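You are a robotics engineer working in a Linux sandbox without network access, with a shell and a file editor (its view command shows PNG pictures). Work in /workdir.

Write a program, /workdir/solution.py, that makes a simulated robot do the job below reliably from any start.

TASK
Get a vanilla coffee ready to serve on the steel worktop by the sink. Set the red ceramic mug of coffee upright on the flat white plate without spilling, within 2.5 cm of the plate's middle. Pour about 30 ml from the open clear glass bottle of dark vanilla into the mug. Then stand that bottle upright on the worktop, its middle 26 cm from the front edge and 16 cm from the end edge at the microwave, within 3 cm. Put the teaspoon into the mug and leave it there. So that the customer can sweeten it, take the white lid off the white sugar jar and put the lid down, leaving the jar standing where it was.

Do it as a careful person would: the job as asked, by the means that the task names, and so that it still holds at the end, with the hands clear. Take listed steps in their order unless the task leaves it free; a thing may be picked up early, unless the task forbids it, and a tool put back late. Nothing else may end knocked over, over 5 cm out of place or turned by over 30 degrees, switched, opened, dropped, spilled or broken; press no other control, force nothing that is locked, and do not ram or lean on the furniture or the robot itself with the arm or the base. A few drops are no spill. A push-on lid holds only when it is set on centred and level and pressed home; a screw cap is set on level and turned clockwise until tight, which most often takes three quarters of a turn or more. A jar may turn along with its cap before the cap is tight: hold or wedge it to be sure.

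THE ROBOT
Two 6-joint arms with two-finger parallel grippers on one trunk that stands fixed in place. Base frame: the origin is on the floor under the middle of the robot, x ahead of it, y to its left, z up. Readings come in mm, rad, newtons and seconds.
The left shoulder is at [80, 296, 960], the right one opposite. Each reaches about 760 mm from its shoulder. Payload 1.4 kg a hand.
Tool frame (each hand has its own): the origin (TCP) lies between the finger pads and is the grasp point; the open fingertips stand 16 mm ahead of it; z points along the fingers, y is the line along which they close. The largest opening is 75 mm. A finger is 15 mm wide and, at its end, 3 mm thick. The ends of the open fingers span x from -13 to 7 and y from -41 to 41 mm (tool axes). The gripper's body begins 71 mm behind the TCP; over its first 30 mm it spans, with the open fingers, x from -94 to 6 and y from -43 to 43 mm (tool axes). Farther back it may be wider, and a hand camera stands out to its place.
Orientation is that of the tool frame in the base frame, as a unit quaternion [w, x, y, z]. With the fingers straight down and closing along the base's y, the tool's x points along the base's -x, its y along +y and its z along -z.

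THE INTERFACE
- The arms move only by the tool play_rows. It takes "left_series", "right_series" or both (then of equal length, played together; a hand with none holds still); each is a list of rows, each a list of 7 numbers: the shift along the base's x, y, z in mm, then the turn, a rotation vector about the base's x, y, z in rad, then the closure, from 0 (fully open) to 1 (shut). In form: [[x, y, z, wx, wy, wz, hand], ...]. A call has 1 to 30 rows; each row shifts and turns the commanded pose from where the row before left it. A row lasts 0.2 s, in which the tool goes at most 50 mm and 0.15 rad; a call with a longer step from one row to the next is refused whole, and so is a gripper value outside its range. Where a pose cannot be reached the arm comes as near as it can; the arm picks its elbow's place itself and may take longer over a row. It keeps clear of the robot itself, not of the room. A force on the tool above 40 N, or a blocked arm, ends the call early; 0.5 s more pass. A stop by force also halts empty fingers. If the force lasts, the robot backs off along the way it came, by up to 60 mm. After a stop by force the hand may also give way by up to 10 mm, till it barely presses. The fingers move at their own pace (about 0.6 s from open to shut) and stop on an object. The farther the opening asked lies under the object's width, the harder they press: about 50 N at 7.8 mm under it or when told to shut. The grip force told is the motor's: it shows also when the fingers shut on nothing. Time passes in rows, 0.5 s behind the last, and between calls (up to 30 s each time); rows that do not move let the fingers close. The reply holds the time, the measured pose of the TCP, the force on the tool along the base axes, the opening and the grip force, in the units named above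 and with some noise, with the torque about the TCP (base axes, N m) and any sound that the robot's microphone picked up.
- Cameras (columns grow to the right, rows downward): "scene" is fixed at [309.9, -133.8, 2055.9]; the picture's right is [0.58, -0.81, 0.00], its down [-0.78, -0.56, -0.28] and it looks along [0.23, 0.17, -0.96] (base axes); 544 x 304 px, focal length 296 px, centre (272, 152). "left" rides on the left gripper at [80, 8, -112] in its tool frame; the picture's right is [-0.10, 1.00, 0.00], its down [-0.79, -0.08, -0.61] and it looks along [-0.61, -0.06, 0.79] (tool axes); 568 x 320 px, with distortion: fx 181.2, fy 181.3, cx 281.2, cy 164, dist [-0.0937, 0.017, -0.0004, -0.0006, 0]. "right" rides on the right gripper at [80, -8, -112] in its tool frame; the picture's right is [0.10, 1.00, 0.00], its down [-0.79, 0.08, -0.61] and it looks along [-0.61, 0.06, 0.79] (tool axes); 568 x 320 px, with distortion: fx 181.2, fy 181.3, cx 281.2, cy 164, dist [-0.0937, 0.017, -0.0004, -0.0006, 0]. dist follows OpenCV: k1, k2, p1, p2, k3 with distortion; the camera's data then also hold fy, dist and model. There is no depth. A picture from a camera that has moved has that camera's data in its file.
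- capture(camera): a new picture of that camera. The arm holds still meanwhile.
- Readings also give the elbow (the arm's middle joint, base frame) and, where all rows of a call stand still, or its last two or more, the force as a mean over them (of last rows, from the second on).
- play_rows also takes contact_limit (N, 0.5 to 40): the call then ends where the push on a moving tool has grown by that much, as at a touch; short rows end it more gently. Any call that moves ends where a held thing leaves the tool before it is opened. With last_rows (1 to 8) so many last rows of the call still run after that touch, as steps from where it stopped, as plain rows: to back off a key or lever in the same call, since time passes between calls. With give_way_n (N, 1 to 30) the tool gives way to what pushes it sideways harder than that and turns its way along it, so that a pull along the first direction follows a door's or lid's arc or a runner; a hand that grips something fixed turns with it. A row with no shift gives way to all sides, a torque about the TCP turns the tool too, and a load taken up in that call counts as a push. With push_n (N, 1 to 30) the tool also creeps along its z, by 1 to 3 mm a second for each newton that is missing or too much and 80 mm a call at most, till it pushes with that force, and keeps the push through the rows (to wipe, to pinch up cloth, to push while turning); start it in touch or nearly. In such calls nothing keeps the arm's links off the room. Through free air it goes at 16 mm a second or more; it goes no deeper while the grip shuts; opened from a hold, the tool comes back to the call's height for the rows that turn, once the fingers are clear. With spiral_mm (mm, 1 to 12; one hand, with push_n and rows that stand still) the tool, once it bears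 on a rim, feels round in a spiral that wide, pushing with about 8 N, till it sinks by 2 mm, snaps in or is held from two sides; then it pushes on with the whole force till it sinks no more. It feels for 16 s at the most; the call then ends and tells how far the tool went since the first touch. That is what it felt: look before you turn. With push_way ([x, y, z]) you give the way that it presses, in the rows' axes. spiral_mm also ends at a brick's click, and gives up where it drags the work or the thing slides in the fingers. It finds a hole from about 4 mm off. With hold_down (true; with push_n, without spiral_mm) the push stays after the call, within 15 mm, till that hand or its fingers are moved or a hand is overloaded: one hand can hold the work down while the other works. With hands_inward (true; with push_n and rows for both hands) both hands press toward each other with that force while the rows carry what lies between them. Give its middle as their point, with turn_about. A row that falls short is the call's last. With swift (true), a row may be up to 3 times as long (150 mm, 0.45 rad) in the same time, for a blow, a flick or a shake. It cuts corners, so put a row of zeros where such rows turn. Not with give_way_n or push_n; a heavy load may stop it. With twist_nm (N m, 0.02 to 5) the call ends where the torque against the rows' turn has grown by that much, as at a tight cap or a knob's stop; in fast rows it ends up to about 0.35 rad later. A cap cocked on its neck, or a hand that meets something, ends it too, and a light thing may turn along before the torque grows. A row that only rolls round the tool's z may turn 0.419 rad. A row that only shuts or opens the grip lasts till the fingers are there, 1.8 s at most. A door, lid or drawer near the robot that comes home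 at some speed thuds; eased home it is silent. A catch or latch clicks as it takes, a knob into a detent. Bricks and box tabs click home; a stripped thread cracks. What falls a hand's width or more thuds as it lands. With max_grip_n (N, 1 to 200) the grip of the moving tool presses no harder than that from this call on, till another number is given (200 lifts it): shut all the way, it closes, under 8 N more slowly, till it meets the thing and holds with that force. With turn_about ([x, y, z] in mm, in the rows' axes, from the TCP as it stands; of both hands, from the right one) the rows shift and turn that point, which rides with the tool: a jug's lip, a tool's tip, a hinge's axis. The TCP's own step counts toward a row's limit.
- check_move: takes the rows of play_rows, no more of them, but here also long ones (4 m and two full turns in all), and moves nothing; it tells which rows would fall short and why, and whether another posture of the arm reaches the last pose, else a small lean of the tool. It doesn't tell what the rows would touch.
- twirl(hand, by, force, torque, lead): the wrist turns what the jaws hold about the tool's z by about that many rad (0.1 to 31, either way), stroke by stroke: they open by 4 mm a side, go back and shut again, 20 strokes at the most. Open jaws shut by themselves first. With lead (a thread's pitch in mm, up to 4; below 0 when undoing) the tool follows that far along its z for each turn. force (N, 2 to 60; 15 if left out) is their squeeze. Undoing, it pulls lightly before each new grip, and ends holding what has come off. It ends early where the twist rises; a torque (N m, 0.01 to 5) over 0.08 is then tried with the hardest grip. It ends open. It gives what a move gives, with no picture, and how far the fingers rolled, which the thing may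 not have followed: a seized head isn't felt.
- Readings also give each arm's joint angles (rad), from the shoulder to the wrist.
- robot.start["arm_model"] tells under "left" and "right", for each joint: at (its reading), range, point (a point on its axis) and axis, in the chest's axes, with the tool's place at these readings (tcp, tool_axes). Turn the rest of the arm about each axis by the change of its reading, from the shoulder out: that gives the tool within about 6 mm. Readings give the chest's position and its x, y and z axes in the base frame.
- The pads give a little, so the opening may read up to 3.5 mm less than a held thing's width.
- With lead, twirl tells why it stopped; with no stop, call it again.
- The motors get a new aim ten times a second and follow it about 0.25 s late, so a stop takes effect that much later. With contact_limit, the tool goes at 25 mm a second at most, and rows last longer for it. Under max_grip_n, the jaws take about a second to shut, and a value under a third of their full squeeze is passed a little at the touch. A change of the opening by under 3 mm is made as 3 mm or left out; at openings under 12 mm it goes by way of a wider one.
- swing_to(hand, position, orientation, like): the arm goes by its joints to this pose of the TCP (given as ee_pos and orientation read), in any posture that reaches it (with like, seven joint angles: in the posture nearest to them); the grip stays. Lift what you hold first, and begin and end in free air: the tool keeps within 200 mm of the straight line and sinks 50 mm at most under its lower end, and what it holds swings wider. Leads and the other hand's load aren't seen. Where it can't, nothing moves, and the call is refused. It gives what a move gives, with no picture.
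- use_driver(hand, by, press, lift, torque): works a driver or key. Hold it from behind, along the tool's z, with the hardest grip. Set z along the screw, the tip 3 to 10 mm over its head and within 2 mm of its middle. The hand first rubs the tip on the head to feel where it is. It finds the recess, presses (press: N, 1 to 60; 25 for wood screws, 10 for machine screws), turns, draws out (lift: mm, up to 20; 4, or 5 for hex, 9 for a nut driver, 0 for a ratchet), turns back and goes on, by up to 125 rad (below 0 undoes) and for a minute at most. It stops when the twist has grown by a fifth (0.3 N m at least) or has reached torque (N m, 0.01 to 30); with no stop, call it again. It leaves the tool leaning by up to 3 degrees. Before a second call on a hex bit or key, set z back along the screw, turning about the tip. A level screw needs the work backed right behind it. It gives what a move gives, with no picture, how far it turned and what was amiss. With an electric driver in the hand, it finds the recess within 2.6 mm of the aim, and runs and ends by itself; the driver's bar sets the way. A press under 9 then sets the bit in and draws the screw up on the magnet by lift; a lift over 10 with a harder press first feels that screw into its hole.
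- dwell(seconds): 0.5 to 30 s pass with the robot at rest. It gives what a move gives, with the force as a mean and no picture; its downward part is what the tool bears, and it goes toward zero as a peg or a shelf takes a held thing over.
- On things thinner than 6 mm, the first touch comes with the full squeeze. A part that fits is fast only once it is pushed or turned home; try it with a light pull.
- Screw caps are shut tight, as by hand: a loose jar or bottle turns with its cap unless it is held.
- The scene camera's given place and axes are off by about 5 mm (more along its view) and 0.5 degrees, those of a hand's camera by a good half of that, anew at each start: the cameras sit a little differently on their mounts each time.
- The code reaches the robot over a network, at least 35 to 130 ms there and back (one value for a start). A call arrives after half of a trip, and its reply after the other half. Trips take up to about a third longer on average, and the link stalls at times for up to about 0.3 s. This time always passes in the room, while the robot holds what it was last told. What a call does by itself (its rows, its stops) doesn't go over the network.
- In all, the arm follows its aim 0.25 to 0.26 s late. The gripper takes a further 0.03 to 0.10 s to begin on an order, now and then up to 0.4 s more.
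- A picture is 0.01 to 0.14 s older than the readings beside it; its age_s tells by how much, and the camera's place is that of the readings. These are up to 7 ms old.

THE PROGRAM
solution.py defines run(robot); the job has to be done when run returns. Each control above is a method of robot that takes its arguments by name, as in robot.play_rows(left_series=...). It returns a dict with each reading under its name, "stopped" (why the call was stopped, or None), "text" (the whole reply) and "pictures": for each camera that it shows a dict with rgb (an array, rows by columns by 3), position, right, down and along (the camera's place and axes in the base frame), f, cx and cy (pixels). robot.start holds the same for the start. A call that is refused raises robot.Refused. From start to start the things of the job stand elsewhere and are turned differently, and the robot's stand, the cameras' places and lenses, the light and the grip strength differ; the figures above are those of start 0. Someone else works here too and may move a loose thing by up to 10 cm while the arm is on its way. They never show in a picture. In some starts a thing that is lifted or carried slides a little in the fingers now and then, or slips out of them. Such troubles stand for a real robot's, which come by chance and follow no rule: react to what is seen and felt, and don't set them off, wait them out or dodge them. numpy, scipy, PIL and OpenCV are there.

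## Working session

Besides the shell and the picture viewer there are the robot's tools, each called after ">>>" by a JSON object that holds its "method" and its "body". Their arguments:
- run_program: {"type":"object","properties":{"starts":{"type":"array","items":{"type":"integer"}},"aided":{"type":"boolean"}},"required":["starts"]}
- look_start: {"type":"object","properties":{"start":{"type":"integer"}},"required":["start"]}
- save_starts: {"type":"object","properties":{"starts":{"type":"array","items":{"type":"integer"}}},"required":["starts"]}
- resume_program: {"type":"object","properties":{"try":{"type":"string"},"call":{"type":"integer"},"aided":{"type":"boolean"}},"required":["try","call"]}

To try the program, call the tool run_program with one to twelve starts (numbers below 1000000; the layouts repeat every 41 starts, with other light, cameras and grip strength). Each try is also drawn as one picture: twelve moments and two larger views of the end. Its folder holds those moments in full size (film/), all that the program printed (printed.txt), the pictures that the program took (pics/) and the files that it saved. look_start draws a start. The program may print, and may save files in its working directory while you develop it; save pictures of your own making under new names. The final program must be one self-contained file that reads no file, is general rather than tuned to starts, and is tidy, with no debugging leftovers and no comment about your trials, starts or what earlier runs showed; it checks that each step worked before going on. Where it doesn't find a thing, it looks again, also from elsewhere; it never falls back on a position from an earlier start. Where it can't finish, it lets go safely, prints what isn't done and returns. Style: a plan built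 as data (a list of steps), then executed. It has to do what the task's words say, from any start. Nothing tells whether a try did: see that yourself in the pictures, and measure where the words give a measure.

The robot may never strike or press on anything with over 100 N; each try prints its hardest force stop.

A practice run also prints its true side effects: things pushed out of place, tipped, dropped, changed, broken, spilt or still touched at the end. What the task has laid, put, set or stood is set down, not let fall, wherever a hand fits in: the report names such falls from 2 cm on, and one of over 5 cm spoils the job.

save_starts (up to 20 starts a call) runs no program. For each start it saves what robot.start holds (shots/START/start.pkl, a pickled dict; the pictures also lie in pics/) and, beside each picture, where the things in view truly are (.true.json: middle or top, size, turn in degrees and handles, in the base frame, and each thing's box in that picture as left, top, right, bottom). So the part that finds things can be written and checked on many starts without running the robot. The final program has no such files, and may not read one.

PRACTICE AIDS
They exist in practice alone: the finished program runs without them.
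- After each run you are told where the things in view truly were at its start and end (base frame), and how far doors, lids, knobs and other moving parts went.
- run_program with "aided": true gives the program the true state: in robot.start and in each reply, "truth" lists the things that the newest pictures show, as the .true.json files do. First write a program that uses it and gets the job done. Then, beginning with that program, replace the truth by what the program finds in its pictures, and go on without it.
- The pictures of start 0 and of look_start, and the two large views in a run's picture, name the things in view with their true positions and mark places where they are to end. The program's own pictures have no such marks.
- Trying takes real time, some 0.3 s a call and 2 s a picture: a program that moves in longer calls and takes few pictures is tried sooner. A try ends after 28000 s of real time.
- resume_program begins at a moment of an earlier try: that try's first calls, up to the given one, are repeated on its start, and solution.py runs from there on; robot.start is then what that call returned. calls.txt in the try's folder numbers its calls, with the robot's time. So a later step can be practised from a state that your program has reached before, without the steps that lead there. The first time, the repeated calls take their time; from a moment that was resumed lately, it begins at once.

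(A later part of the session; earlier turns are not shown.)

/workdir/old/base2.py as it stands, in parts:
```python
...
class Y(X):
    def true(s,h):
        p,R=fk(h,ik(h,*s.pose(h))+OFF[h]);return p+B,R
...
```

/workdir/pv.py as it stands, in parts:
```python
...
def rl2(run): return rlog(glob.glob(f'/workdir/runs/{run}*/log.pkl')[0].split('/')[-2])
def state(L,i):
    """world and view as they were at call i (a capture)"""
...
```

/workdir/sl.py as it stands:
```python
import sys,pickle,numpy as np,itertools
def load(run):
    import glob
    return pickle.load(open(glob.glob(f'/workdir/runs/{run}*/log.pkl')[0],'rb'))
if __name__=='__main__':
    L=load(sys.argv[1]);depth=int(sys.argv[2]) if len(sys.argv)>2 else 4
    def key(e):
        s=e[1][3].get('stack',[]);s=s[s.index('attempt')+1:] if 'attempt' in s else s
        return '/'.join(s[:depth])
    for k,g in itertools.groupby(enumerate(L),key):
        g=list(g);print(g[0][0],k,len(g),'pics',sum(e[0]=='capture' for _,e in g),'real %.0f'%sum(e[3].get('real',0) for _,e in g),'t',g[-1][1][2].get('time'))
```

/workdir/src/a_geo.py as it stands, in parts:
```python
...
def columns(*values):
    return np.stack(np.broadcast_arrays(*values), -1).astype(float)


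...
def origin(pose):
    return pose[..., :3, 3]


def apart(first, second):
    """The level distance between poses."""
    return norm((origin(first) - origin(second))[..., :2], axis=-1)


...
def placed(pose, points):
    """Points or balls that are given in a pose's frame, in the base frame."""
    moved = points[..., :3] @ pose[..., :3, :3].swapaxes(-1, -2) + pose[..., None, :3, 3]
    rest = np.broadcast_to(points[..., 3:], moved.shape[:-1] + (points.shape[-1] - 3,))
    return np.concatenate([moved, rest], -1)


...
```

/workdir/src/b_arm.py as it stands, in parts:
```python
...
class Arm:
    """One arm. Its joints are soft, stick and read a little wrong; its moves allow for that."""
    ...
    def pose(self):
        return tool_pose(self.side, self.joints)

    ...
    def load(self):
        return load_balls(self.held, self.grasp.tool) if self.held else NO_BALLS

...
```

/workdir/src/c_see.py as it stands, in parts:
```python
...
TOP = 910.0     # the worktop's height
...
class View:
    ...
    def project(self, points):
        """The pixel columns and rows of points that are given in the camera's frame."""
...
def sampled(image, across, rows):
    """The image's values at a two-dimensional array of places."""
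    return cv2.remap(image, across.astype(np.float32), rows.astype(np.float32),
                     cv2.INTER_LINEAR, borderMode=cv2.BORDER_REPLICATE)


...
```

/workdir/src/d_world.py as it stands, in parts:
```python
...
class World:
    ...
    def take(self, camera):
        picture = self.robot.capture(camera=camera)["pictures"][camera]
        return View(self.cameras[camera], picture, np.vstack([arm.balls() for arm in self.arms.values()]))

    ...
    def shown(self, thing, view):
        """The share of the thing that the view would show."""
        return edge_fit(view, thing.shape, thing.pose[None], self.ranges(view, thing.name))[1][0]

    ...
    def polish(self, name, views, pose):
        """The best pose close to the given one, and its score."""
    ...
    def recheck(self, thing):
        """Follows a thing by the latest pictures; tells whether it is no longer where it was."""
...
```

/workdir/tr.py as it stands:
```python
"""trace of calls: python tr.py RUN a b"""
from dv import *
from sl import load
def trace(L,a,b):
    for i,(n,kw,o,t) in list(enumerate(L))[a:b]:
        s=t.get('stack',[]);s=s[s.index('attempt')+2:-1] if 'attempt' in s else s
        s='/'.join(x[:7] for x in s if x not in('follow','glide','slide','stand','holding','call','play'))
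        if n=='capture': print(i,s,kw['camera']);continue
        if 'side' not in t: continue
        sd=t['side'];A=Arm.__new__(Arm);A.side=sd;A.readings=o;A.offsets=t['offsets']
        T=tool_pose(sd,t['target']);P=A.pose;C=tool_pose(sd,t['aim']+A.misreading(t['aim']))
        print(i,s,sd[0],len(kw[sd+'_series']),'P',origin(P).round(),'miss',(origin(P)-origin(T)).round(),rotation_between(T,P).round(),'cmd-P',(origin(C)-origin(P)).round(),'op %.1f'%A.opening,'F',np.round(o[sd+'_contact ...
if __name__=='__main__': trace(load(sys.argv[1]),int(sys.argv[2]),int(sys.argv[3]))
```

```bash
cd /workdir && for r in 85 90 91; do echo == $r; python tr.py 018_start$r 180 400 | grep -E "grip|lift|bear|pull_li|touch_d|relax" | cut -c1-150 | tail -32; done; python pv.py 018_start85 3 0.9 205 206 207 231 232 233 341
```

```text
== 85
225 close_o/grip r 2 P [444.  86. 956.] miss [-1. -0. -1.] [-0.  0. -0.] cmd-P [-1.  1. -6.] op 58.5 F [-0. -1.  1.] pull 0.0 
234 park/let_go/relax r 3 P [446.  85. 956.] miss [ 2. -1.  0.] [ 0. -0. -0.] cmd-P [-2. -0. -8.] op 58.5 F [1. 0. 3.] pull 0.0 
235 park/let_go/grip r 2 P [445.  84. 953.] miss [ 1. -2. -3.] [ 0.  0. -0.] cmd-P [-1.  1. -5.] op 74.5 F [1. 1. 2.] pull 0.0 
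251 close_o/grip r 2 P [445.  87. 955.] miss [ 0.  0. -2.] [-0.  0. -0.] cmd-P [-2.  2. -5.] op 58.7 F [ 0. -0.  3.] pull 0.0 
260 park/let_go/relax r 3 P [447.  86. 955.] miss [ 2. -1. -0.] [ 0.  0. -0.] cmd-P [-2. -0. -8.] op 58.7 F [ 2. -0.  3.] pull 0.0 
261 park/let_go/grip r 2 P [447.  86. 954.] miss [ 2. -1. -1.] [ 0.  0. -0.] cmd-P [-2. -0. -7.] op 74.6 F [ 0. -0.  2.] pull 0.0 
280 close_o/grip r 2 P [443.  87. 955.] miss [-3. -0. -2.] [-0.  0. -0.] cmd-P [-1.  1.  8.] op 58.7 F [1. 0. 0.] pull 0.0 
289 park/let_go/relax r 3 P [445.  86. 954.] miss [ 2. -1. -2.] [ 0.  0. -0.] cmd-P [-2.  0. -6.] op 58.7 F [0. 1. 2.] pull 0.0 
290 park/let_go/grip r 2 P [444.  86. 954.] miss [ 2. -2. -2.] [ 0.  0. -0.] cmd-P [-1.  0. -6.] op 74.6 F [-3.  0.  1.] pull 0.0 
306 close_o/grip r 2 P [443.  87. 956.] miss [ 0.  0. -0.] [0. 0. 0.] cmd-P [-2.  2. -7.] op 58.5 F [-7. -3.  0.] pull 0.0 
315 park/let_go/relax r 3 P [445.  87. 955.] miss [ 2. -1. -0.] [ 1. -0. -0.] cmd-P [-2. -1. -8.] op 58.5 F [0. 0. 3.] pull 0.0 
316 park/let_go/grip r 2 P [445.  87. 955.] miss [ 1.  0. -0.] [ 1. -0.  0.] cmd-P [-1. -2. -8.] op 74.5 F [1. 1. 2.] pull 0.0 
335 close_o/grip r 2 P [444.  88. 957.] miss [ 1. -2.  1.] [-0.  0. -0.] cmd-P [1. 1. 6.] op 58.4 F [-4. -1. -0.] pull 0.0 
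344 close_o/grip l 2 P [ 446.  107. 1047.] miss [5. 2. 1.] [ 1. -1.  0.] cmd-P [-3. -3. -3.] op 65.8 F [ 3. -0.  2.] pull 0.0 
345 pull_li/bear r 5 P [443.  87. 954.] miss [-0. -2. -3.] [-1.  0.  0.] cmd-P [ -5. -13. -39.] op 58.4 F [-6. -1.  6.] pull -6 
346 pull_li/bear l 5 P [ 446.  106. 1048.] miss [5. 2. 2.] [ 0. -1.  0.] cmd-P [ -0. -12.  33.] op 65.8 F [ 9. -1. -3.] pull 6 
347 pull_li/bear r 4 P [442.  87. 953.] miss [-1. -3. -3.] [-1.  0. -0.] cmd-P [ -8. -19. -57.] op 58.4 F [ 1. -0. 10.] pull -9 
348 pull_li l 7 P [ 443.  111. 1079.] miss [ 2.  6. -9.] [2. 1. 1.] cmd-P [-3. -7.  7.] op 65.8 F [ 6. -0.  4.] pull 0.2 
349 pull_li/settle l 3 P [ 437.  109. 1089.] miss [-4.  4.  0.] [1. 0. 1.] cmd-P [ -2. -11.  13.] op 65.8 F [6. 0. 3.] pull 0.2 
350 let_go/relax r 6 P [443.  86. 957.] miss [0. 0. 3.] [ 1. -0.  0.] cmd-P [3. 0. 6.] op 58.2 F [ 2.  1. -0.] pull 0.0 
351 let_go/grip r 2 P [445.  86. 957.] miss [ 2. -1.  4.] [ 1. -0.  0.] cmd-P [1. 1. 6.] op 75.0 F [-1. -1. -1.] pull 0.0 
360 put_asi/set_dow/lower/touch_d/shift_t l 8 P [405. 216. 929.] miss [ 0.  1. -0.] [0. 0. 0.] cmd-P [-2.  1. -6.] op 65.8 F [-0. -1.  3.] pull 0.2 
361 put_asi/set_dow/lower/touch_d/shift_t l 4 P [413. 213. 929.] miss [ 8. -2. 10.] [-1. -2.  0.] cmd-P [-10.   4. -17.] op 65.8 F [ 1. -1.  6.] pull 
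362 put_asi/set_dow/let_go/relax l 3 P [414. 212. 931.] miss [ 1. -1.  2.] [-0. -0. -0.] cmd-P [ 2. -1.  6.] op 65.7 F [-1.  1. -2.] pull 0.0 
363 put_asi/set_dow/let_go/grip l 2 P [414. 213. 932.] miss [ 1. -1.  3.] [-0. -0. -0.] cmd-P [ 2. -1.  5.] op 75.0 F [ 2.  0. -2.] pull 0.0 
381 pick/close_o/grip r 2 P [441.  87. 959.] miss [0. 0. 0.] [ 0. -0. -0.] cmd-P [-0.  4. -0.] op 60.3 F [-5. -3. -0.] pull 0.0 
382 pick/lift/shift_t r 6 P [441.  90. 984.] miss [0. 2. 3.] [ 1. -1.  0.] cmd-P [ 0.  5. 23.] op 60.3 F [ 1.  1. -4.] pull 2.0 
386 set_dow/lower/touch_d/shift_t r 6 P [586. 143. 957.] miss [ 0. -0. -3.] [-0.  1. -0.] cmd-P [ 1.  6. 25.] op 60.3 F [ 8.  6. -1.] pull 2.0 
387 set_dow/lower/touch_d/shift_t r 6 P [590. 148. 953.] miss [4. 5. 3.] [ 1. -1. -0.] cmd-P [ -9.  -3. -22.] op 60.2 F [6. 6. 4.] pull 0.0 
388 set_dow/lower/touch_d/shift_t r 3 P [592. 149. 954.] miss [ 6.  6. 14.] [ 2. -2. -0.] cmd-P [-11.  -4. -33.] op 60.2 F [5. 4. 4.] pull 0.0 
389 set_dow/let_go/relax r 4 P [594. 147. 957.] miss [ 2. -2.  3.] [ 0. -1. -0.] cmd-P [ 1.  0. 10.] op 60.2 F [10.  9.  1.] pull 0.0 
390 set_dow/let_go/grip r 2 P [594. 148. 956.] miss [ 2. -1.  1.] [ 0. -1. -0.] cmd-P [ 1.  0. 12.] op 75.0 F [ 3.  5. -1.] pull 0.0 
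== 90
225 touch_d/shift_t l 4 P [ 717.   57. 1020.] miss [-0.  1. -3.] [ 0.  1. -0.] cmd-P [ 1. -2. -6.] op 7.0 F [-0.  0.  1.] pull 0.0 
226 touch_d/shift_t l 3 P [ 718.   57. 1020.] miss [1. 1. 7.] [-0. -1. -0.] cmd-P [  0.  -1. -16.] op 7.0 F [ 5. -2.  2.] pull 0.0 
227 let_go/relax l 3 P [ 719.   58. 1022.] miss [0. 1. 2.] [-0. -0. -0.] cmd-P [-1.  1.  4.] op 7.0 F [10. -4.  2.] pull 0.0 
228 let_go/grip l 2 P [ 719.   57. 1021.] miss [0. 0. 1.] [-0. -0. -0.] cmd-P [-1.  2.  5.] op 30.0 F [ 3. -2. -1.] pull 0.0 
242 close_o/grip l 2 P [551. 294. 960.] miss [ 1. -0. -0.] [-0. -0.  0.] cmd-P [ 3. -0.  3.] op 59.0 F [-3. -1. -0.] pull 0.0 
243 lower/carry/lift/shift_t l 7 P [555. 294. 991.] miss [4. 0. 9.] [-0. -2.  0.] cmd-P [ 6. -2. 25.] op 59.0 F [ 2. -0. -4.] pull 2.2 
244 lower/carry/lift/settle l 3 P [552. 294. 984.] miss [ 1. -0.  2.] [ 0. -0. -0.] cmd-P [ 5. -2. 10.] op 59.0 F [-4.  0. -2.] pull 2.2 
247 lower/touch_d/shift_t l 6 P [503. -80. 960.] miss [-2.  1. -0.] [ 0.  0. -0.] cmd-P [ 0. -4. 18.] op 59.0 F [15. -5.  0.] pull 2.2 
248 lower/touch_d/shift_t l 5 P [503. -81. 957.] miss [-2. -0.  7.] [-1.  1. -1.] cmd-P [ -0.   2. -19.] op 59.0 F [ 4. -2.  5.] pull 0.0 
249 relax l 3 P [503. -80. 958.] miss [0. 2. 1.] [-0.  0.  0.] cmd-P [ 1. -0. -5.] op 59.0 F [-2.  0. -1.] pull 0.0 
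256 park/let_go/relax l 3 P [504. -79. 957.] miss [-0.  0.  1.] [-0. -0. -0.] cmd-P [-0.  2. -6.] op 59.0 F [-5.  1.  1.] pull 0.0 
257 park/let_go/grip l 2 P [504. -79. 957.] miss [-1. -0. -0.] [-0.  0. -0.] cmd-P [ 0.  2. -5.] op 74.9 F [ 2. -1.  1.] pull 0.0 
278 close_o/grip l 2 P [500. -90. 954.] miss [-0. -1. -4.] [ 0.  1. -0.] cmd-P [-2. -2. -9.] op 59.8 F [2. 0. 2.] pull 0.0 
287 park/let_go/relax l 3 P [500. -89. 954.] miss [ 1.  1. -0.] [-0. -0.  0.] cmd-P [-2.  1. -9.] op 59.5 F [ 4. -2.  3.] pull 0.0 
288 park/let_go/grip l 2 P [500. -89. 952.] miss [ 0.  1. -1.] [-0.  0. -0.] cmd-P [-1.  1. -8.] op 74.6 F [ 2. -1.  1.] pull 0.0 
309 close_o/grip l 2 P [499. -99. 958.] miss [ 1. -1. -1.] [-1. -0. -0.] cmd-P [-1. -0. -8.] op 58.8 F [1. 1. 2.] pull 0.0 
318 close_o/grip r 2 P [ 500. -116. 1046.] miss [ 0. -1. -1.] [-0.  0.  0.] cmd-P [ 0.  2. -5.] op 65.8 F [-1. -1.  1.] pull 0.0 
319 pull_li/bear l 5 P [500. -96. 955.] miss [ 2.  1. -3.] [ 0. -0.  0.] cmd-P [-11.  12. -49.] op 58.8 F [ 4. -2.  7.] pull -6 
320 pull_li/bear r 5 P [ 501. -117. 1053.] miss [ 1. -1.  6.] [ 0. -1. -0.] cmd-P [ 4. 12. 37.] op 65.8 F [ 9. -1.  0.] pull 6 
321 pull_li r 8 P [ 501. -123. 1066.] miss [  0.  -7. -23.] [-3.  3. -1.] cmd-P [ 0.  9. 23.] op 65.8 F [-5. -0. -8.] pull 0.2 
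322 pull_li/settle r 4 P [ 500. -117. 1097.] miss [ 0. -1.  8.] [ 0. -1.  0.] cmd-P [-3. 10. 26.] op 65.8 F [-2. -1. -4.] pull 0.2 
323 let_go/relax l 5 P [500. -93. 958.] miss [0. 2. 3.] [-0. -0. -0.] cmd-P [ 3. -2.  7.] op 58.6 F [-1.  1. -2.] pull 0.0 
324 let_go/grip l 2 P [500. -94. 958.] miss [-0.  2.  3.] [-0. -0. -0.] cmd-P [ 3. -2.  7.] op 74.6 F [0. 0. 0.] pull 0.0 
333 put_asi/set_dow/lower/touch_d/shift_t r 8 P [500.  57. 929.] miss [-0. -1. -0.] [0. 0. 0.] cmd-P [ 0. -0. -8.] op 65.3 F [-0.  1.  2.] pull 0.2 
334 put_asi/set_dow/lower/touch_d/shift_t r 4 P [503.  59. 925.] miss [3. 2. 6.] [ 1. -1.  0.] cmd-P [ -4.  -4. -15.] op 65.3 F [1. 1. 3.] pull 0.0 
335 put_asi/set_dow/lower/touch_d/shift_t r 3 P [506.  62. 925.] miss [ 6.  5. 16.] [ 2. -2.  0.] cmd-P [ -7.  -7. -26.] op 65.3 F [-0.  0.  4.] pull 
336 put_asi/set_dow/let_go/relax r 4 P [509.  62. 929.] miss [ 3. -0.  3.] [ 0. -0. -0.] cmd-P [1. 1. 7.] op 65.3 F [ 3.  4. -1.] pull 0.0 
337 put_asi/set_dow/let_go/grip r 2 P [509.  62. 929.] miss [3. 1. 4.] [ 1. -1.  0.] cmd-P [0. 0. 7.] op 74.9 F [2. 1. 0.] pull 0.0 
354 pick/close_o/grip l 2 P [495. -97. 966.] miss [ 1. -2.  6.] [-0. -1.  0.] cmd-P [-2. -3. -9.] op 55.7 F [-0.  1.  2.] pull 0.0 
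355 pick/lift/shift_t l 7 P [496. -99. 993.] miss [ 2. -2.  5.] [-0. -0. -0.] cmd-P [ 2. -7. 28.] op 55.7 F [-2.  2. -5.] pull 2.0 
358 park/let_go/relax l 3 P [553. 290. 983.] miss [ 0.  1. -2.] [-0.  0. -0.] cmd-P [-2.  0. -8.] op 45.6 F [ 0. -1.  2.] pull 0.0 
359 park/let_go/grip l 2 P [553. 291. 983.] miss [-0.  1. -2.] [-0.  0. -0.] cmd-P [-2.  0. -7.] op 74.6 F [ 0. -0.  3.] pull 0.0 
== 91
226 pick/close_o/touch_d/shift_t r 6 P [ 390. -239.  927.] miss [-0. -1. -0.] [-0.  0. -0.] cmd-P [-1. -0. -6.] op 30.0 F [-1.  1.  2.] pull 0.0 
227 pick/close_o/touch_d/shift_t r 3 P [ 390. -239.  926.] miss [-1. -1.  9.] [ 0. -0. -0.] cmd-P [ -1.  -0. -15.] op 30.0 F [2. 2. 9.] pull 0.0 
228 pick/close_o/grip r 2 P [ 389. -240.  927.] miss [-1. -2.  9.] [-0.  0.  0.] cmd-P [ -0.   0. -15.] op 7.8 F [1. 0. 9.] pull 0.0 
229 pick/lift/shift_t r 6 P [ 388. -240.  957.] miss [-1. -1.  2.] [-0.  0. -0.] cmd-P [ 2. -1.  5.] op 7.8 F [-0.  1. -3.] pull 0.2 
239 touch_d/shift_t r 16 P [ 637.  -82. 1043.] miss [ 1.  2. -2.] [-0. -0.  0.] cmd-P [ 1.  0. -6.] op 7.8 F [-0. -0.  2.] pull 0.2 
240 touch_d/shift_t r 4 P [ 636.  -81. 1031.] miss [-0.  3. -3.] [-0.  0.  0.] cmd-P [ 1. -1. -7.] op 7.8 F [2. 1. 4.] pull 0.0 
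241 touch_d/shift_t r 3 P [ 638.  -82. 1031.] miss [2. 2. 7.] [ 0. -1.  0.] cmd-P [ -1.  -0. -17.] op 7.8 F [1. 0. 4.] pull 0.0 
242 let_go/relax r 3 P [ 638.  -81. 1033.] miss [-0.  1.  2.] [ 0. -0.  0.] cmd-P [ 0.  0. 11.] op 7.8 F [ 0. -0. -1.] pull 0.0 
243 let_go/grip r 2 P [ 638.  -81. 1033.] miss [-0.  1.  2.] [ 0. -0.  0.] cmd-P [ 0.  0. 11.] op 30.0 F [ 1. -1. -2.] pull 0.0 
258 close_o/grip r 2 P [558.  74. 958.] miss [ 1. -0.  1.] [-0. -0. -0.] cmd-P [ 0.  1. -5.] op 0.0 F [1. 2. 1.] pull 0.0 STOP
259 park/let_go/relax r 3 P [557.  76. 958.] miss [-1.  1.  0.] [ 0. -0.  0.] cmd-P [ 1. -1.  0.] op 0.0 F [-1. -0.  0.] pull 0.0 
260 park/let_go/grip r 2 P [558.  75. 958.] miss [0. 0. 0.] [ 0. -0.  0.] cmd-P [-0. -0.  0.] op 74.7 F [2. 2. 0.] pull 0.0 
275 close_o/grip r 2 P [582.  94. 957.] miss [-0.  1.  1.] [ 0. -0.  0.] cmd-P [-0.  1. -6.] op 59.2 F [-5. -3. -0.] pull 0.0 
276 lower/carry/lift/shift_t r 7 P [585.  96. 988.] miss [3. 2. 9.] [ 1. -1. -0.] cmd-P [ 2.  3. 30.] op 59.2 F [ 1. -1. -4.] pull 2.2 
277 lower/carry/lift/settle r 3 P [580.  95. 978.] miss [-2.  1. -2.] [0. 0. 0.] cmd-P [ 2.  3. 20.] op 59.2 F [-0.  0. -1.] pull 2.2 
279 lower/touch_d/shift_t r 5 P [420.  79. 961.] miss [-1. -0.  1.] [ 0.  0. -0.] cmd-P [0. 3. 1.] op 59.2 F [ 0. -1.  0.] pull 2.2 
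280 lower/touch_d/shift_t r 5 P [422.  80. 959.] miss [0. 1. 9.] [ 1. -0.  0.] cmd-P [ -4.  -3. -21.] op 59.2 F [ 0. -1.  4.] pull 0.0 
281 relax r 3 P [421.  79. 961.] miss [-1. -1.  2.] [-0.  1. -0.] cmd-P [1. 4. 8.] op 59.2 F [-5. -2. -4.] pull 0.0 
299 close_o/grip l 2 P [ 411.   94. 1046.] miss [-1. -1. -1.] [-0.  1.  0.] cmd-P [ 2. -2. -4.] op 65.9 F [-1.  1.  0.] pull 0.0 
300 pull_li/bear r 6 P [423.  80. 957.] miss [ 1. -0. -1.] [-0.  0. -0.] cmd-P [-13. -15. -47.] op 58.8 F [-0. -1.  8.] pull -6 
301 pull_li l 7 P [ 413.   96. 1088.] miss [ 0.  1. -1.] [ 0. -0. -0.] cmd-P [ 0. -4.  0.] op 65.9 F [-5.  1. -4.] pull 0.2 
302 relax r 5 P [421.  81. 961.] miss [-0.  1.  3.] [ 1. -0.  0.] cmd-P [0. 2. 7.] op 58.8 F [ 3.  2. -2.] pull 0.0 
309 put_asi/set_dow/lower/touch_d/shift_t l 8 P [357. 179. 930.] miss [ 2. -1.  1.] [-0. -0. -0.] cmd-P [-3.  1. -5.] op 65.9 F [1. 1. 3.] pull 0.2 
310 put_asi/set_dow/lower/touch_d/shift_t l 4 P [364. 176. 930.] miss [ 9. -4. 11.] [-1. -2. -0.] cmd-P [-11.   4. -17.] op 65.9 F [ 0. -0.  7.] pull 
311 put_asi/set_dow/let_go/relax l 3 P [366. 176. 932.] miss [2. 1. 1.] [-0. -0.  0.] cmd-P [ 2. -2.  6.] op 65.9 F [ 0.  0. -4.] pull 0.0 
312 put_asi/set_dow/let_go/grip l 2 P [368. 176. 934.] miss [4. 0. 4.] [-0. -1.  0.] cmd-P [-0. -1.  4.] op 75.1 F [ 1. -2.  0.] pull 0.0 
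321 set_dow/lower/carry/lift/shift_t r 6 P [423.  81. 986.] miss [1. 1. 4.] [ 0. -0.  0.] cmd-P [-0.  3. 19.] op 58.8 F [-1.  1. -4.] pull 2.0 
324 set_dow/lower/touch_d/shift_t r 5 P [581.  94. 960.] miss [-1.  1. -0.] [0. 0. 0.] cmd-P [3. 3. 4.] op 58.8 F [-0. -1.  1.] pull 2.0 
325 set_dow/lower/touch_d/shift_t r 6 P [582.  95. 956.] miss [1. 2. 6.] [ 1. -1.  0.] cmd-P [ -6.  -3. -25.] op 58.8 F [ 1. -0.  3.] pull 0.0 
326 set_dow/lower/touch_d/shift_t r 3 P [584.  96. 954.] miss [ 2.  4. 14.] [ 2. -2.  0.] cmd-P [ -8.  -4. -33.] op 58.8 F [-2. -1.  4.] pull 0.0 
327 set_dow/let_go/relax r 4 P [583.  97. 956.] miss [-1.  1.  2.] [-0. -0.  0.] cmd-P [ 1.  2. 11.] op 58.8 F [-4. -2. -1.] pull 0.0 
328 set_dow/let_go/grip r 2 P [584.  96. 957.] miss [-0.  0.  3.] [ 0. -0.  0.] cmd-P [ 0.  3. 10.] op 74.7 F [ 1.  1. -0.] pull 0.0 
```

View /workdir/v/a.png

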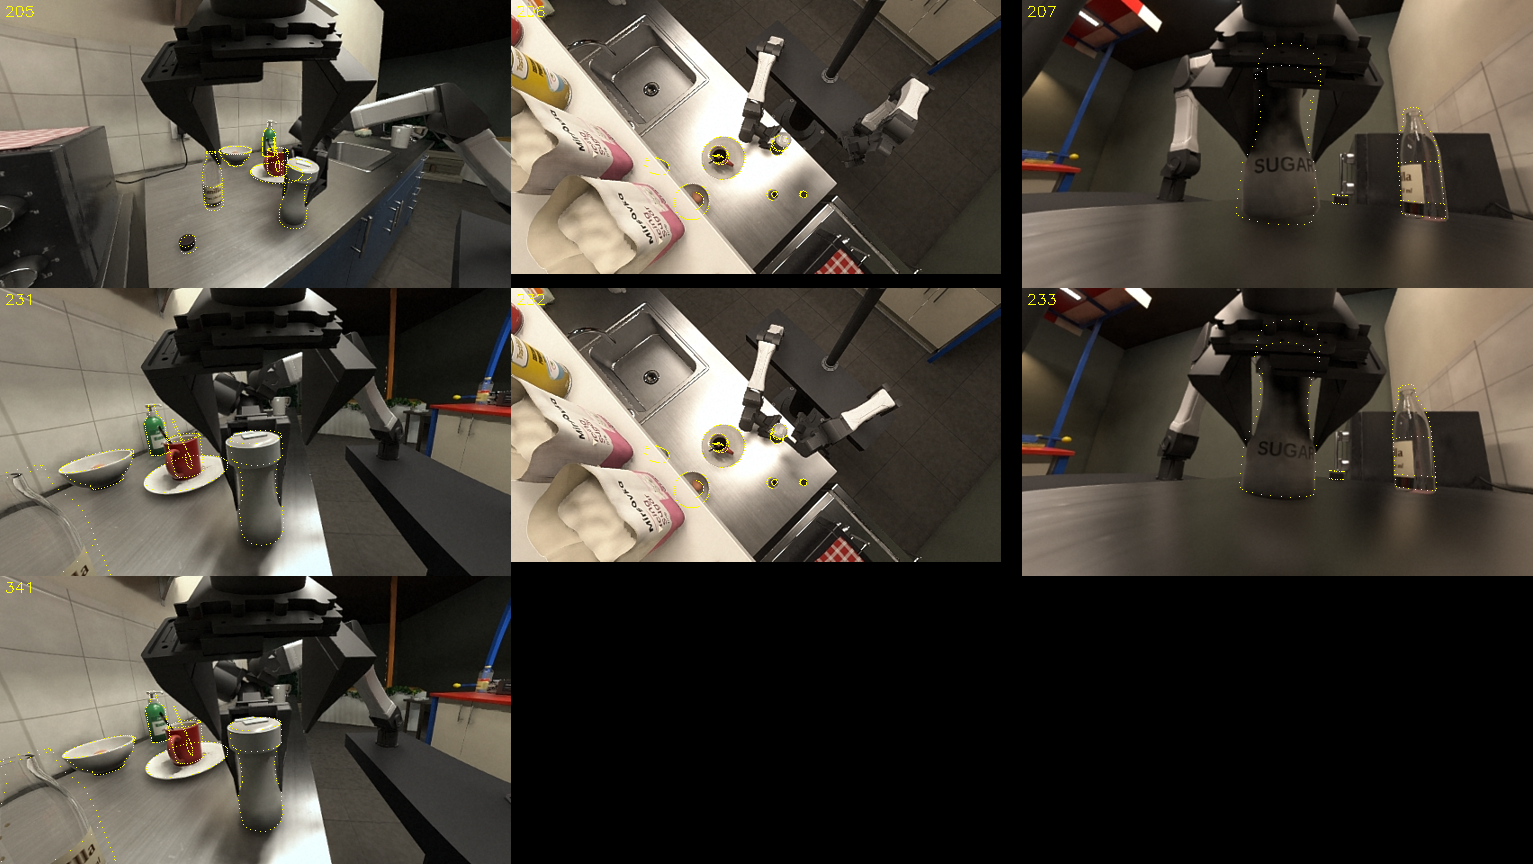

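```bash
cd /workdir && cat > t17.py <<'E'
"""replay a look: python t17.py RUN i j k"""
from pv import *
L=rl2(sys.argv[1])
for grp in sys.argv[2:]:
    ix=[int(x) for x in grp.split(',')]
    w,v=state(L,ix[0]);w.views=[]
    for i in ix:
        w.robot.o=L[i][2];w.views.append(w.take(L[i][1]['camera']))
    print(grp)
    for t in list(w.things.values()):
        if not t.upright: continue
        per=[]
        for v in w.views:
            if w.shown(t,v)>.5:
                p,s=w.polish(t.name,[v],t.pose);per.append('%s %.2f %s'%(v.camera.name[0],s,(origin(p)-origin(t.pose))[:2].round()))
        p0=t.pose.copy();m=w.recheck(t)
        print('  ',t.name,origin(p0)[:2].round(),'MOVED' if m else '',t.seen,(origin(w.things[t.name].pose)-origin(p0))[:2].round(),per)
E
python t17.py 018_start85 205,206,207 231,232,233 286,287,288; python t17.py 018_start90 253,254,255 284,285,286;  python pv.py 018_start91 3 0.9 250 252 255 267 269 272 45 49 53
```

```text
205,206,207
   plate [655. -45.]  True [0. 0.] ['s 0.45 [ 0. -0.]']
   soap [ 893. -205.]  True [0. 0.] ['s 0.13 [1. 1.]']
   bowl [874.  15.]  True [0. 0.] ['l 0.51 [  9. -11.]', 's 0.28 [ 4. -1.]']
   cap [498. 323.]  True [0. 0.] ['l 1.04 [5. 1.]', 's 0.95 [-1.  1.]', 'r 0.31 [  2. -12.]']
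   mug [660. -55.]  True [0. 0.] ['s 0.59 [-1.  2.]']
   bottle [603. 228.]  True [0. 0.] ['l 0.61 [-9.  6.]', 's 0.62 [-2.  3.]', 'r 0.55 [7. 8.]']
   jar [440.  94.] MOVED True [-15.  -2.] ['l 0.33 [-15.  -2.]']
231,232,233
   plate [655. -45.]  True [0. 0.] ['l 0.99 [-2.  6.]', 's 0.43 [ 0. -0.]']
   soap [ 893. -205.]  True [0. 0.] ['l 0.68 [-3.  7.]', 's 0.13 [1. 0.]']
   bowl [874.  15.]  True [0. 0.] ['l 0.61 [-3.  6.]', 's 0.27 [ 4. -1.]']
   cap [498. 323.]  True [0. 0.] ['s 0.97 [-0.  1.]', 'r 0.33 [ -7. -10.]']
   mug [660. -55.]  True [0. 0.] ['s 0.60 [-1.  2.]']
   bottle [603. 228.]  True [0. 0.] ['s 0.59 [-2.  2.]', 'r 0.51 [ 5. 14.]']
   jar [442.  93.] MOVED True [ 1. 10.] ['l 0.61 [ 1. 10.]']
286,287,288
   plate [655. -45.]  True [0. 0.] ['l 1.01 [1. 5.]', 's 0.44 [ 1. -0.]']
   soap [ 893. -205.]  True [0. 0.] ['l 0.68 [-3.  6.]', 's 0.12 [1. 1.]']
   bowl [874.  15.]  True [0. 0.] ['l 0.61 [-4.  6.]', 's 0.28 [ 4. -1.]']
   cap [498. 323.]  True [0. 0.] ['s 0.97 [-0.  1.]', 'r 0.41 [  2. -13.]']
   mug [660. -55.]  True [0. 0.] ['s 0.59 [-1.  2.]']
   bottle [603. 228.]  True [0. 0.] ['s 0.58 [-2.  3.]', 'r 0.57 [ 4. 11.]']
   jar [444.  95.] MOVED True [-2.  9.] ['l 0.60 [-2.  9.]']
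253,254,255
   plate [700.  56.]  True [0. 0.] ['s 0.47 [1. 1.]']
   soap [991.  -1.]  True [0. 0.] ['r 0.60 [-7. -1.]', 's 0.73 [ 3. -3.]']
   bowl [897. 138.]  True [0. 0.] ['r 0.47 [-14.  -7.]', 's 0.55 [-1.  1.]']
   cap [592. 530.]  True [0. 0.] ['s 0.88 [3. 0.]']
   mug [717.  48.]  True [0. 0.] ['r 0.72 [-16. -11.]', 's 0.36 [3. 1.]']
   bottle [697. 437.]  True [0. 0.] ['s 0.59 [-1. -1.]']
   jar [504. -90.] MOVED True [ -5. -11.] ['r 0.59 [ -5. -11.]', 'l 0.29 [-4. -2.]']
284,285,286
   plate [700.  56.]  True [0. 0.] ['r 0.96 [-4. -6.]', 's 0.47 [1. 1.]']
   soap [991.  -1.]  True [0. 0.] ['r 0.56 [-11.  -5.]', 's 0.73 [ 3. -3.]']
   bowl [897. 138.]  True [0. 0.] ['r 0.46 [-16. -11.]', 's 0.55 [-1.  1.]']
   cap [592. 530.]  True [0. 0.] ['s 0.87 [3. 1.]']
   mug [717.  48.]  True [0. 0.] ['r 0.74 [-5. -4.]', 's 0.36 [3. 1.]']
   bottle [697. 437.]  True [0. 0.] ['s 0.59 [-1. -2.]']
   jar [ 499. -101.] MOVED True [-1. -8.] ['r 0.54 [-1. -9.]', 'l 0.28 [-1.  4.]']
```

View /workdir/v/a.png

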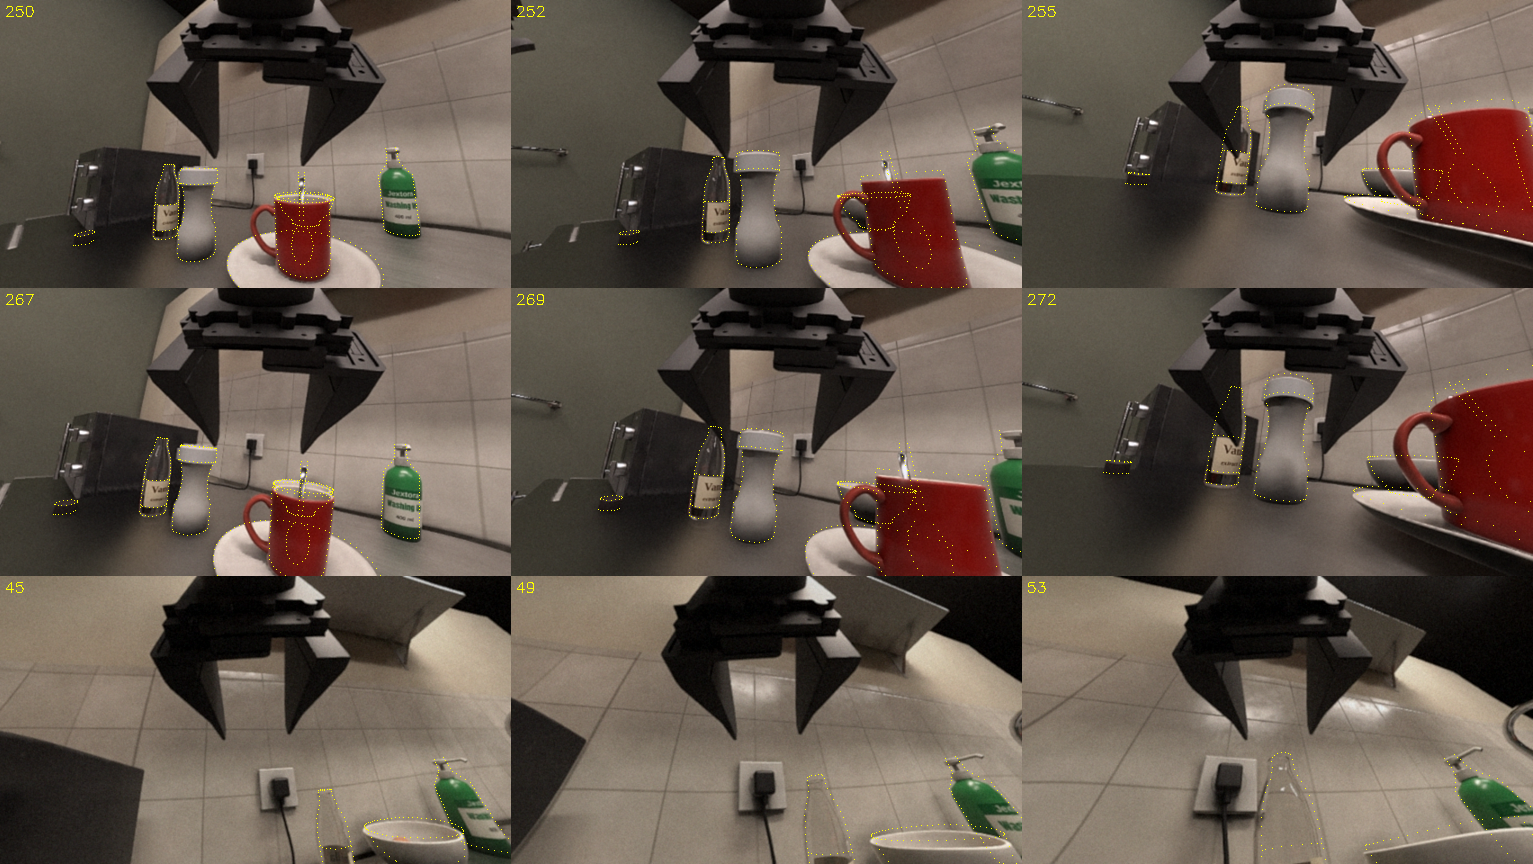

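```bash
cd /workdir && cat > t18.py <<'E'
"""grip positions against the truth of the layout: python t18.py"""
from pv import *
import json
def truth(lay):
    out={}
    for f in glob.glob(f'shots/{lay}/**/*.true.json',recursive=True):
        d=json.load(open(f))
        for t in (d if isinstance(d,list) else d.get('things',d)):
            out[t['name']]=t
    return out
if __name__=='__main__':
  for run in sys.argv[1:]:
    L=rl2(run);lay=int(run.split('start')[1])%41;T=truth(lay)
    seen=set()
    for i,(n,kw,o,t) in enumerate(L):
        s=t.get('stack',[])
        if n=='play_rows' and 'grip' in s and 'close_on' in s:
            A=Arm.__new__(Arm);A.side=t['side'];A.readings=L[i-1][2];A.offsets=t['offsets']
            P=A.pose@inv(t['grasp']);fw=A.pose[:2,2]/norm(A.pose[:2,2]);lf=np.array([-fw[1],fw[0]])
            name=min(t['things'],key=lambda k:apart(t['things'][k][0],P)+100*(k=='plate'))
            if name in seen: continue
            seen.add(name)
            tr=[v for k,v in T.items() if name in k and not any(x in k for x in ('lid','cap'))]
            if not tr: continue
            m=np.array(tr[0].get('middle',tr[0].get('top')))[:2]
            print(run,i,name,t['side'][0],'truth-hand fwd %.0f left %.0f'%((m-origin(P)[:2])@fw,(m-origin(P)[:2])@lf),'truth-world',(m-origin(t['things'][name][0])[:2]).round(),'z',round(P[2,3]-TOP),'op %.1f'%o[t['side']+'_opening'])
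E
ls shots/9 shots/9/pics | head -20; head -c 500 $(ls shots/9/pics/*scene*.true.json); python t18.py 018_start83 018_start85 018_start90 018_start91 017_start0
```

```text
shots/9:
pics
start.pkl

shots/9/pics:
000_left.json
000_left.png
000_left.true.json
000_right.json
000_right.png
000_right.true.json
000_scene.json
000_scene.png
000_scene.true.json
{"time_s": 0.0, "things": [{"name": "mug", "centre": [523.0, -282.0, 957.0], "size": [116.0, 78.0, 95.0], "yaw": 90.0, "tilt": 0, "foot_top_z": [910.0, 1005.0], "handles": [[523.0, -228.0, 965.0]], "box": [280, 218, 310, 257]}, {"name": "side plate", "centre": [611.0, -90.0, 920.0], "size": [200.0, 197.0, 20.0], "yaw": 90.0, "tilt": 0, "foot_top_z": [910.0, 930.0], "box": [253, 143, 315, 202]}, {"name": "vanilla bottle", "centre": [818.0, 141.0, 987.0], "size": [50.0, 50.0, 154.0], "yaw": 18.0, Traceback (most recent call last):
  File "/workdir/t18.py", line 25, in <module>
    m=np.array(tr[0].get('middle',tr[0].get('top')))[:2]
      ~~~~~~~~~~~~~~~~~~~~~~~~~~~~~~~~~~~~~~~~~~~~~~^^^^
IndexError: too many indices for array: array is 0-dimensional, but 1 were indexed
```

```bash
cd /workdir && sed -i "s/tr\[0\].get('middle',tr\[0\].get('top'))/tr[0]['centre']/" t18.py && python t18.py 018_start83 018_start85 018_start90 018_start91 017_start0; python - <<'E'
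from t18 import *
for k,v in truth(9).items(): print(k,v['centre'],v['size'])
E
```

```text
018_start83 24 mug r truth-hand fwd 4 left 26 truth-world [ 0. 24.] z -3 op 6.1
018_start83 57 bottle l truth-hand fwd -10 left 4 truth-world [-2.  5.] z -10 op 47.4
018_start83 165 spoon r truth-hand fwd 51 left -3 truth-world [ 8. 55.] z -2 op 8.1
018_start83 191 jar r truth-hand fwd 4 left 2 truth-world [0. 5.] z 1 op 48.1
018_start85 24 mug r truth-hand fwd -1 left 24 truth-world [ 2. 23.] z -1 op 10.8
018_start85 81 bottle l truth-hand fwd -4 left 7 truth-world [2. 6.] z -9 op 48.9
018_start85 164 spoon r truth-hand fwd 21 left 44 truth-world [-27.  43.] z 0 op 7.1
018_start85 196 jar r truth-hand fwd 4 left 1 truth-world [3. 5.] z -4 op 56.1
018_start90 25 mug l truth-hand fwd -12 left 17 truth-world [ 6. 19.] z -3 op 11.5
018_start90 100 bottle l truth-hand fwd 1 left 4 truth-world [ 4. -0.] z -4 op 48.7
018_start90 189 spoon l truth-hand fwd -49 left 7 truth-world [ 3. 50.] z -2 op 6.7
018_start90 242 jar l truth-hand fwd 4 left 0 truth-world [ 6. -1.] z 0 op 59.0
018_start91 24 mug r truth-hand fwd 3 left 12 truth-world [ 3. 14.] z 1 op 7.8
018_start91 169 bottle l truth-hand fwd 1 left -6 truth-world [ 1. -7.] z -2 op 21.1
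018_start91 190 spoon r truth-hand fwd -48 left 8 truth-world [-43. -19.] z 1 op 7.4
018_start91 258 jar r truth-hand fwd -2 left -4 truth-world [ 2. -4.] z -3 op 0.0
mug [523.0, -282.0, 957.0] [116.0, 78.0, 95.0]
side plate [611.0, -90.0, 920.0] [200.0, 197.0, 20.0]
vanilla bottle [818.0, 141.0, 987.0] [50.0, 50.0, 154.0]Traceback (most recent call last):
    m, n = a.shape[-2:]
    ^^^^
ValueError: not enough values to unpack (expected 2, got 0)

During handling of the above exception, another exception occurred:

Traceback (most recent call last):
  File "/workdir/t18.py", line 19, in <module>
    P=A.pose@inv(t['grasp']);fw=A.pose[:2,2]/norm(A.pose[:2,2]);lf=np.array([-fw[1],fw[0]])
             ~~~^^^^^^^^^^^^
numpy.linalg.LinAlgError: 0-dimensional array given. Array must be at least two-dimensional
Traceback (most recent call last):
  File "<stdin>", line 2, in <module>
KeyError: 'centre'
```

```bash
cd /workdir && cat > t19.py <<'E'
from pv import *
L=rl2('018_start91');w,v=state(L,49);A=w.arms['left'];print(A.opening)
ims=[]
for i,side in ((250,'right'),(49,'left')):
  w,v=state(L,i);A=w.arms[side]
  for sg in (1,-1):
    x,z=np.meshgrid(np.arange(-110,30,.25),np.arange(-90,30,.25),indexing='ij')
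    pts=placed(inv(A.mount),columns(x,sg*A.opening/2,z))
    im=np.clip(255*(sampled(v.rgb,*v.project(pts))/255)**.5,0,255).astype(np.uint8).copy()
    for k in range(-100,30,10): cv2.line(im,(0,(k+110)*4),(12,(k+110)*4),(255,255,0));cv2.putText(im,str(k),(14,(k+110)*4+4),0,.35,(255,255,0))
    for k in range(-80,30,10): cv2.line(im,((k+90)*4,560),((k+90)*4,548),(255,255,0));cv2.putText(im,str(k),((k+90)*4-10,545),0,.35,(255,255,0))
    for a,b in ((0,0),(7,16),(-13,16)): cv2.circle(im,((b+90)*4,(a+110)*4),3,(0,255,0))
    ims.append(im[...,::-1])
cv2.imwrite('v/a.png',np.hstack(ims[:3]))
E
python t19.py
```

```text
55.1
```

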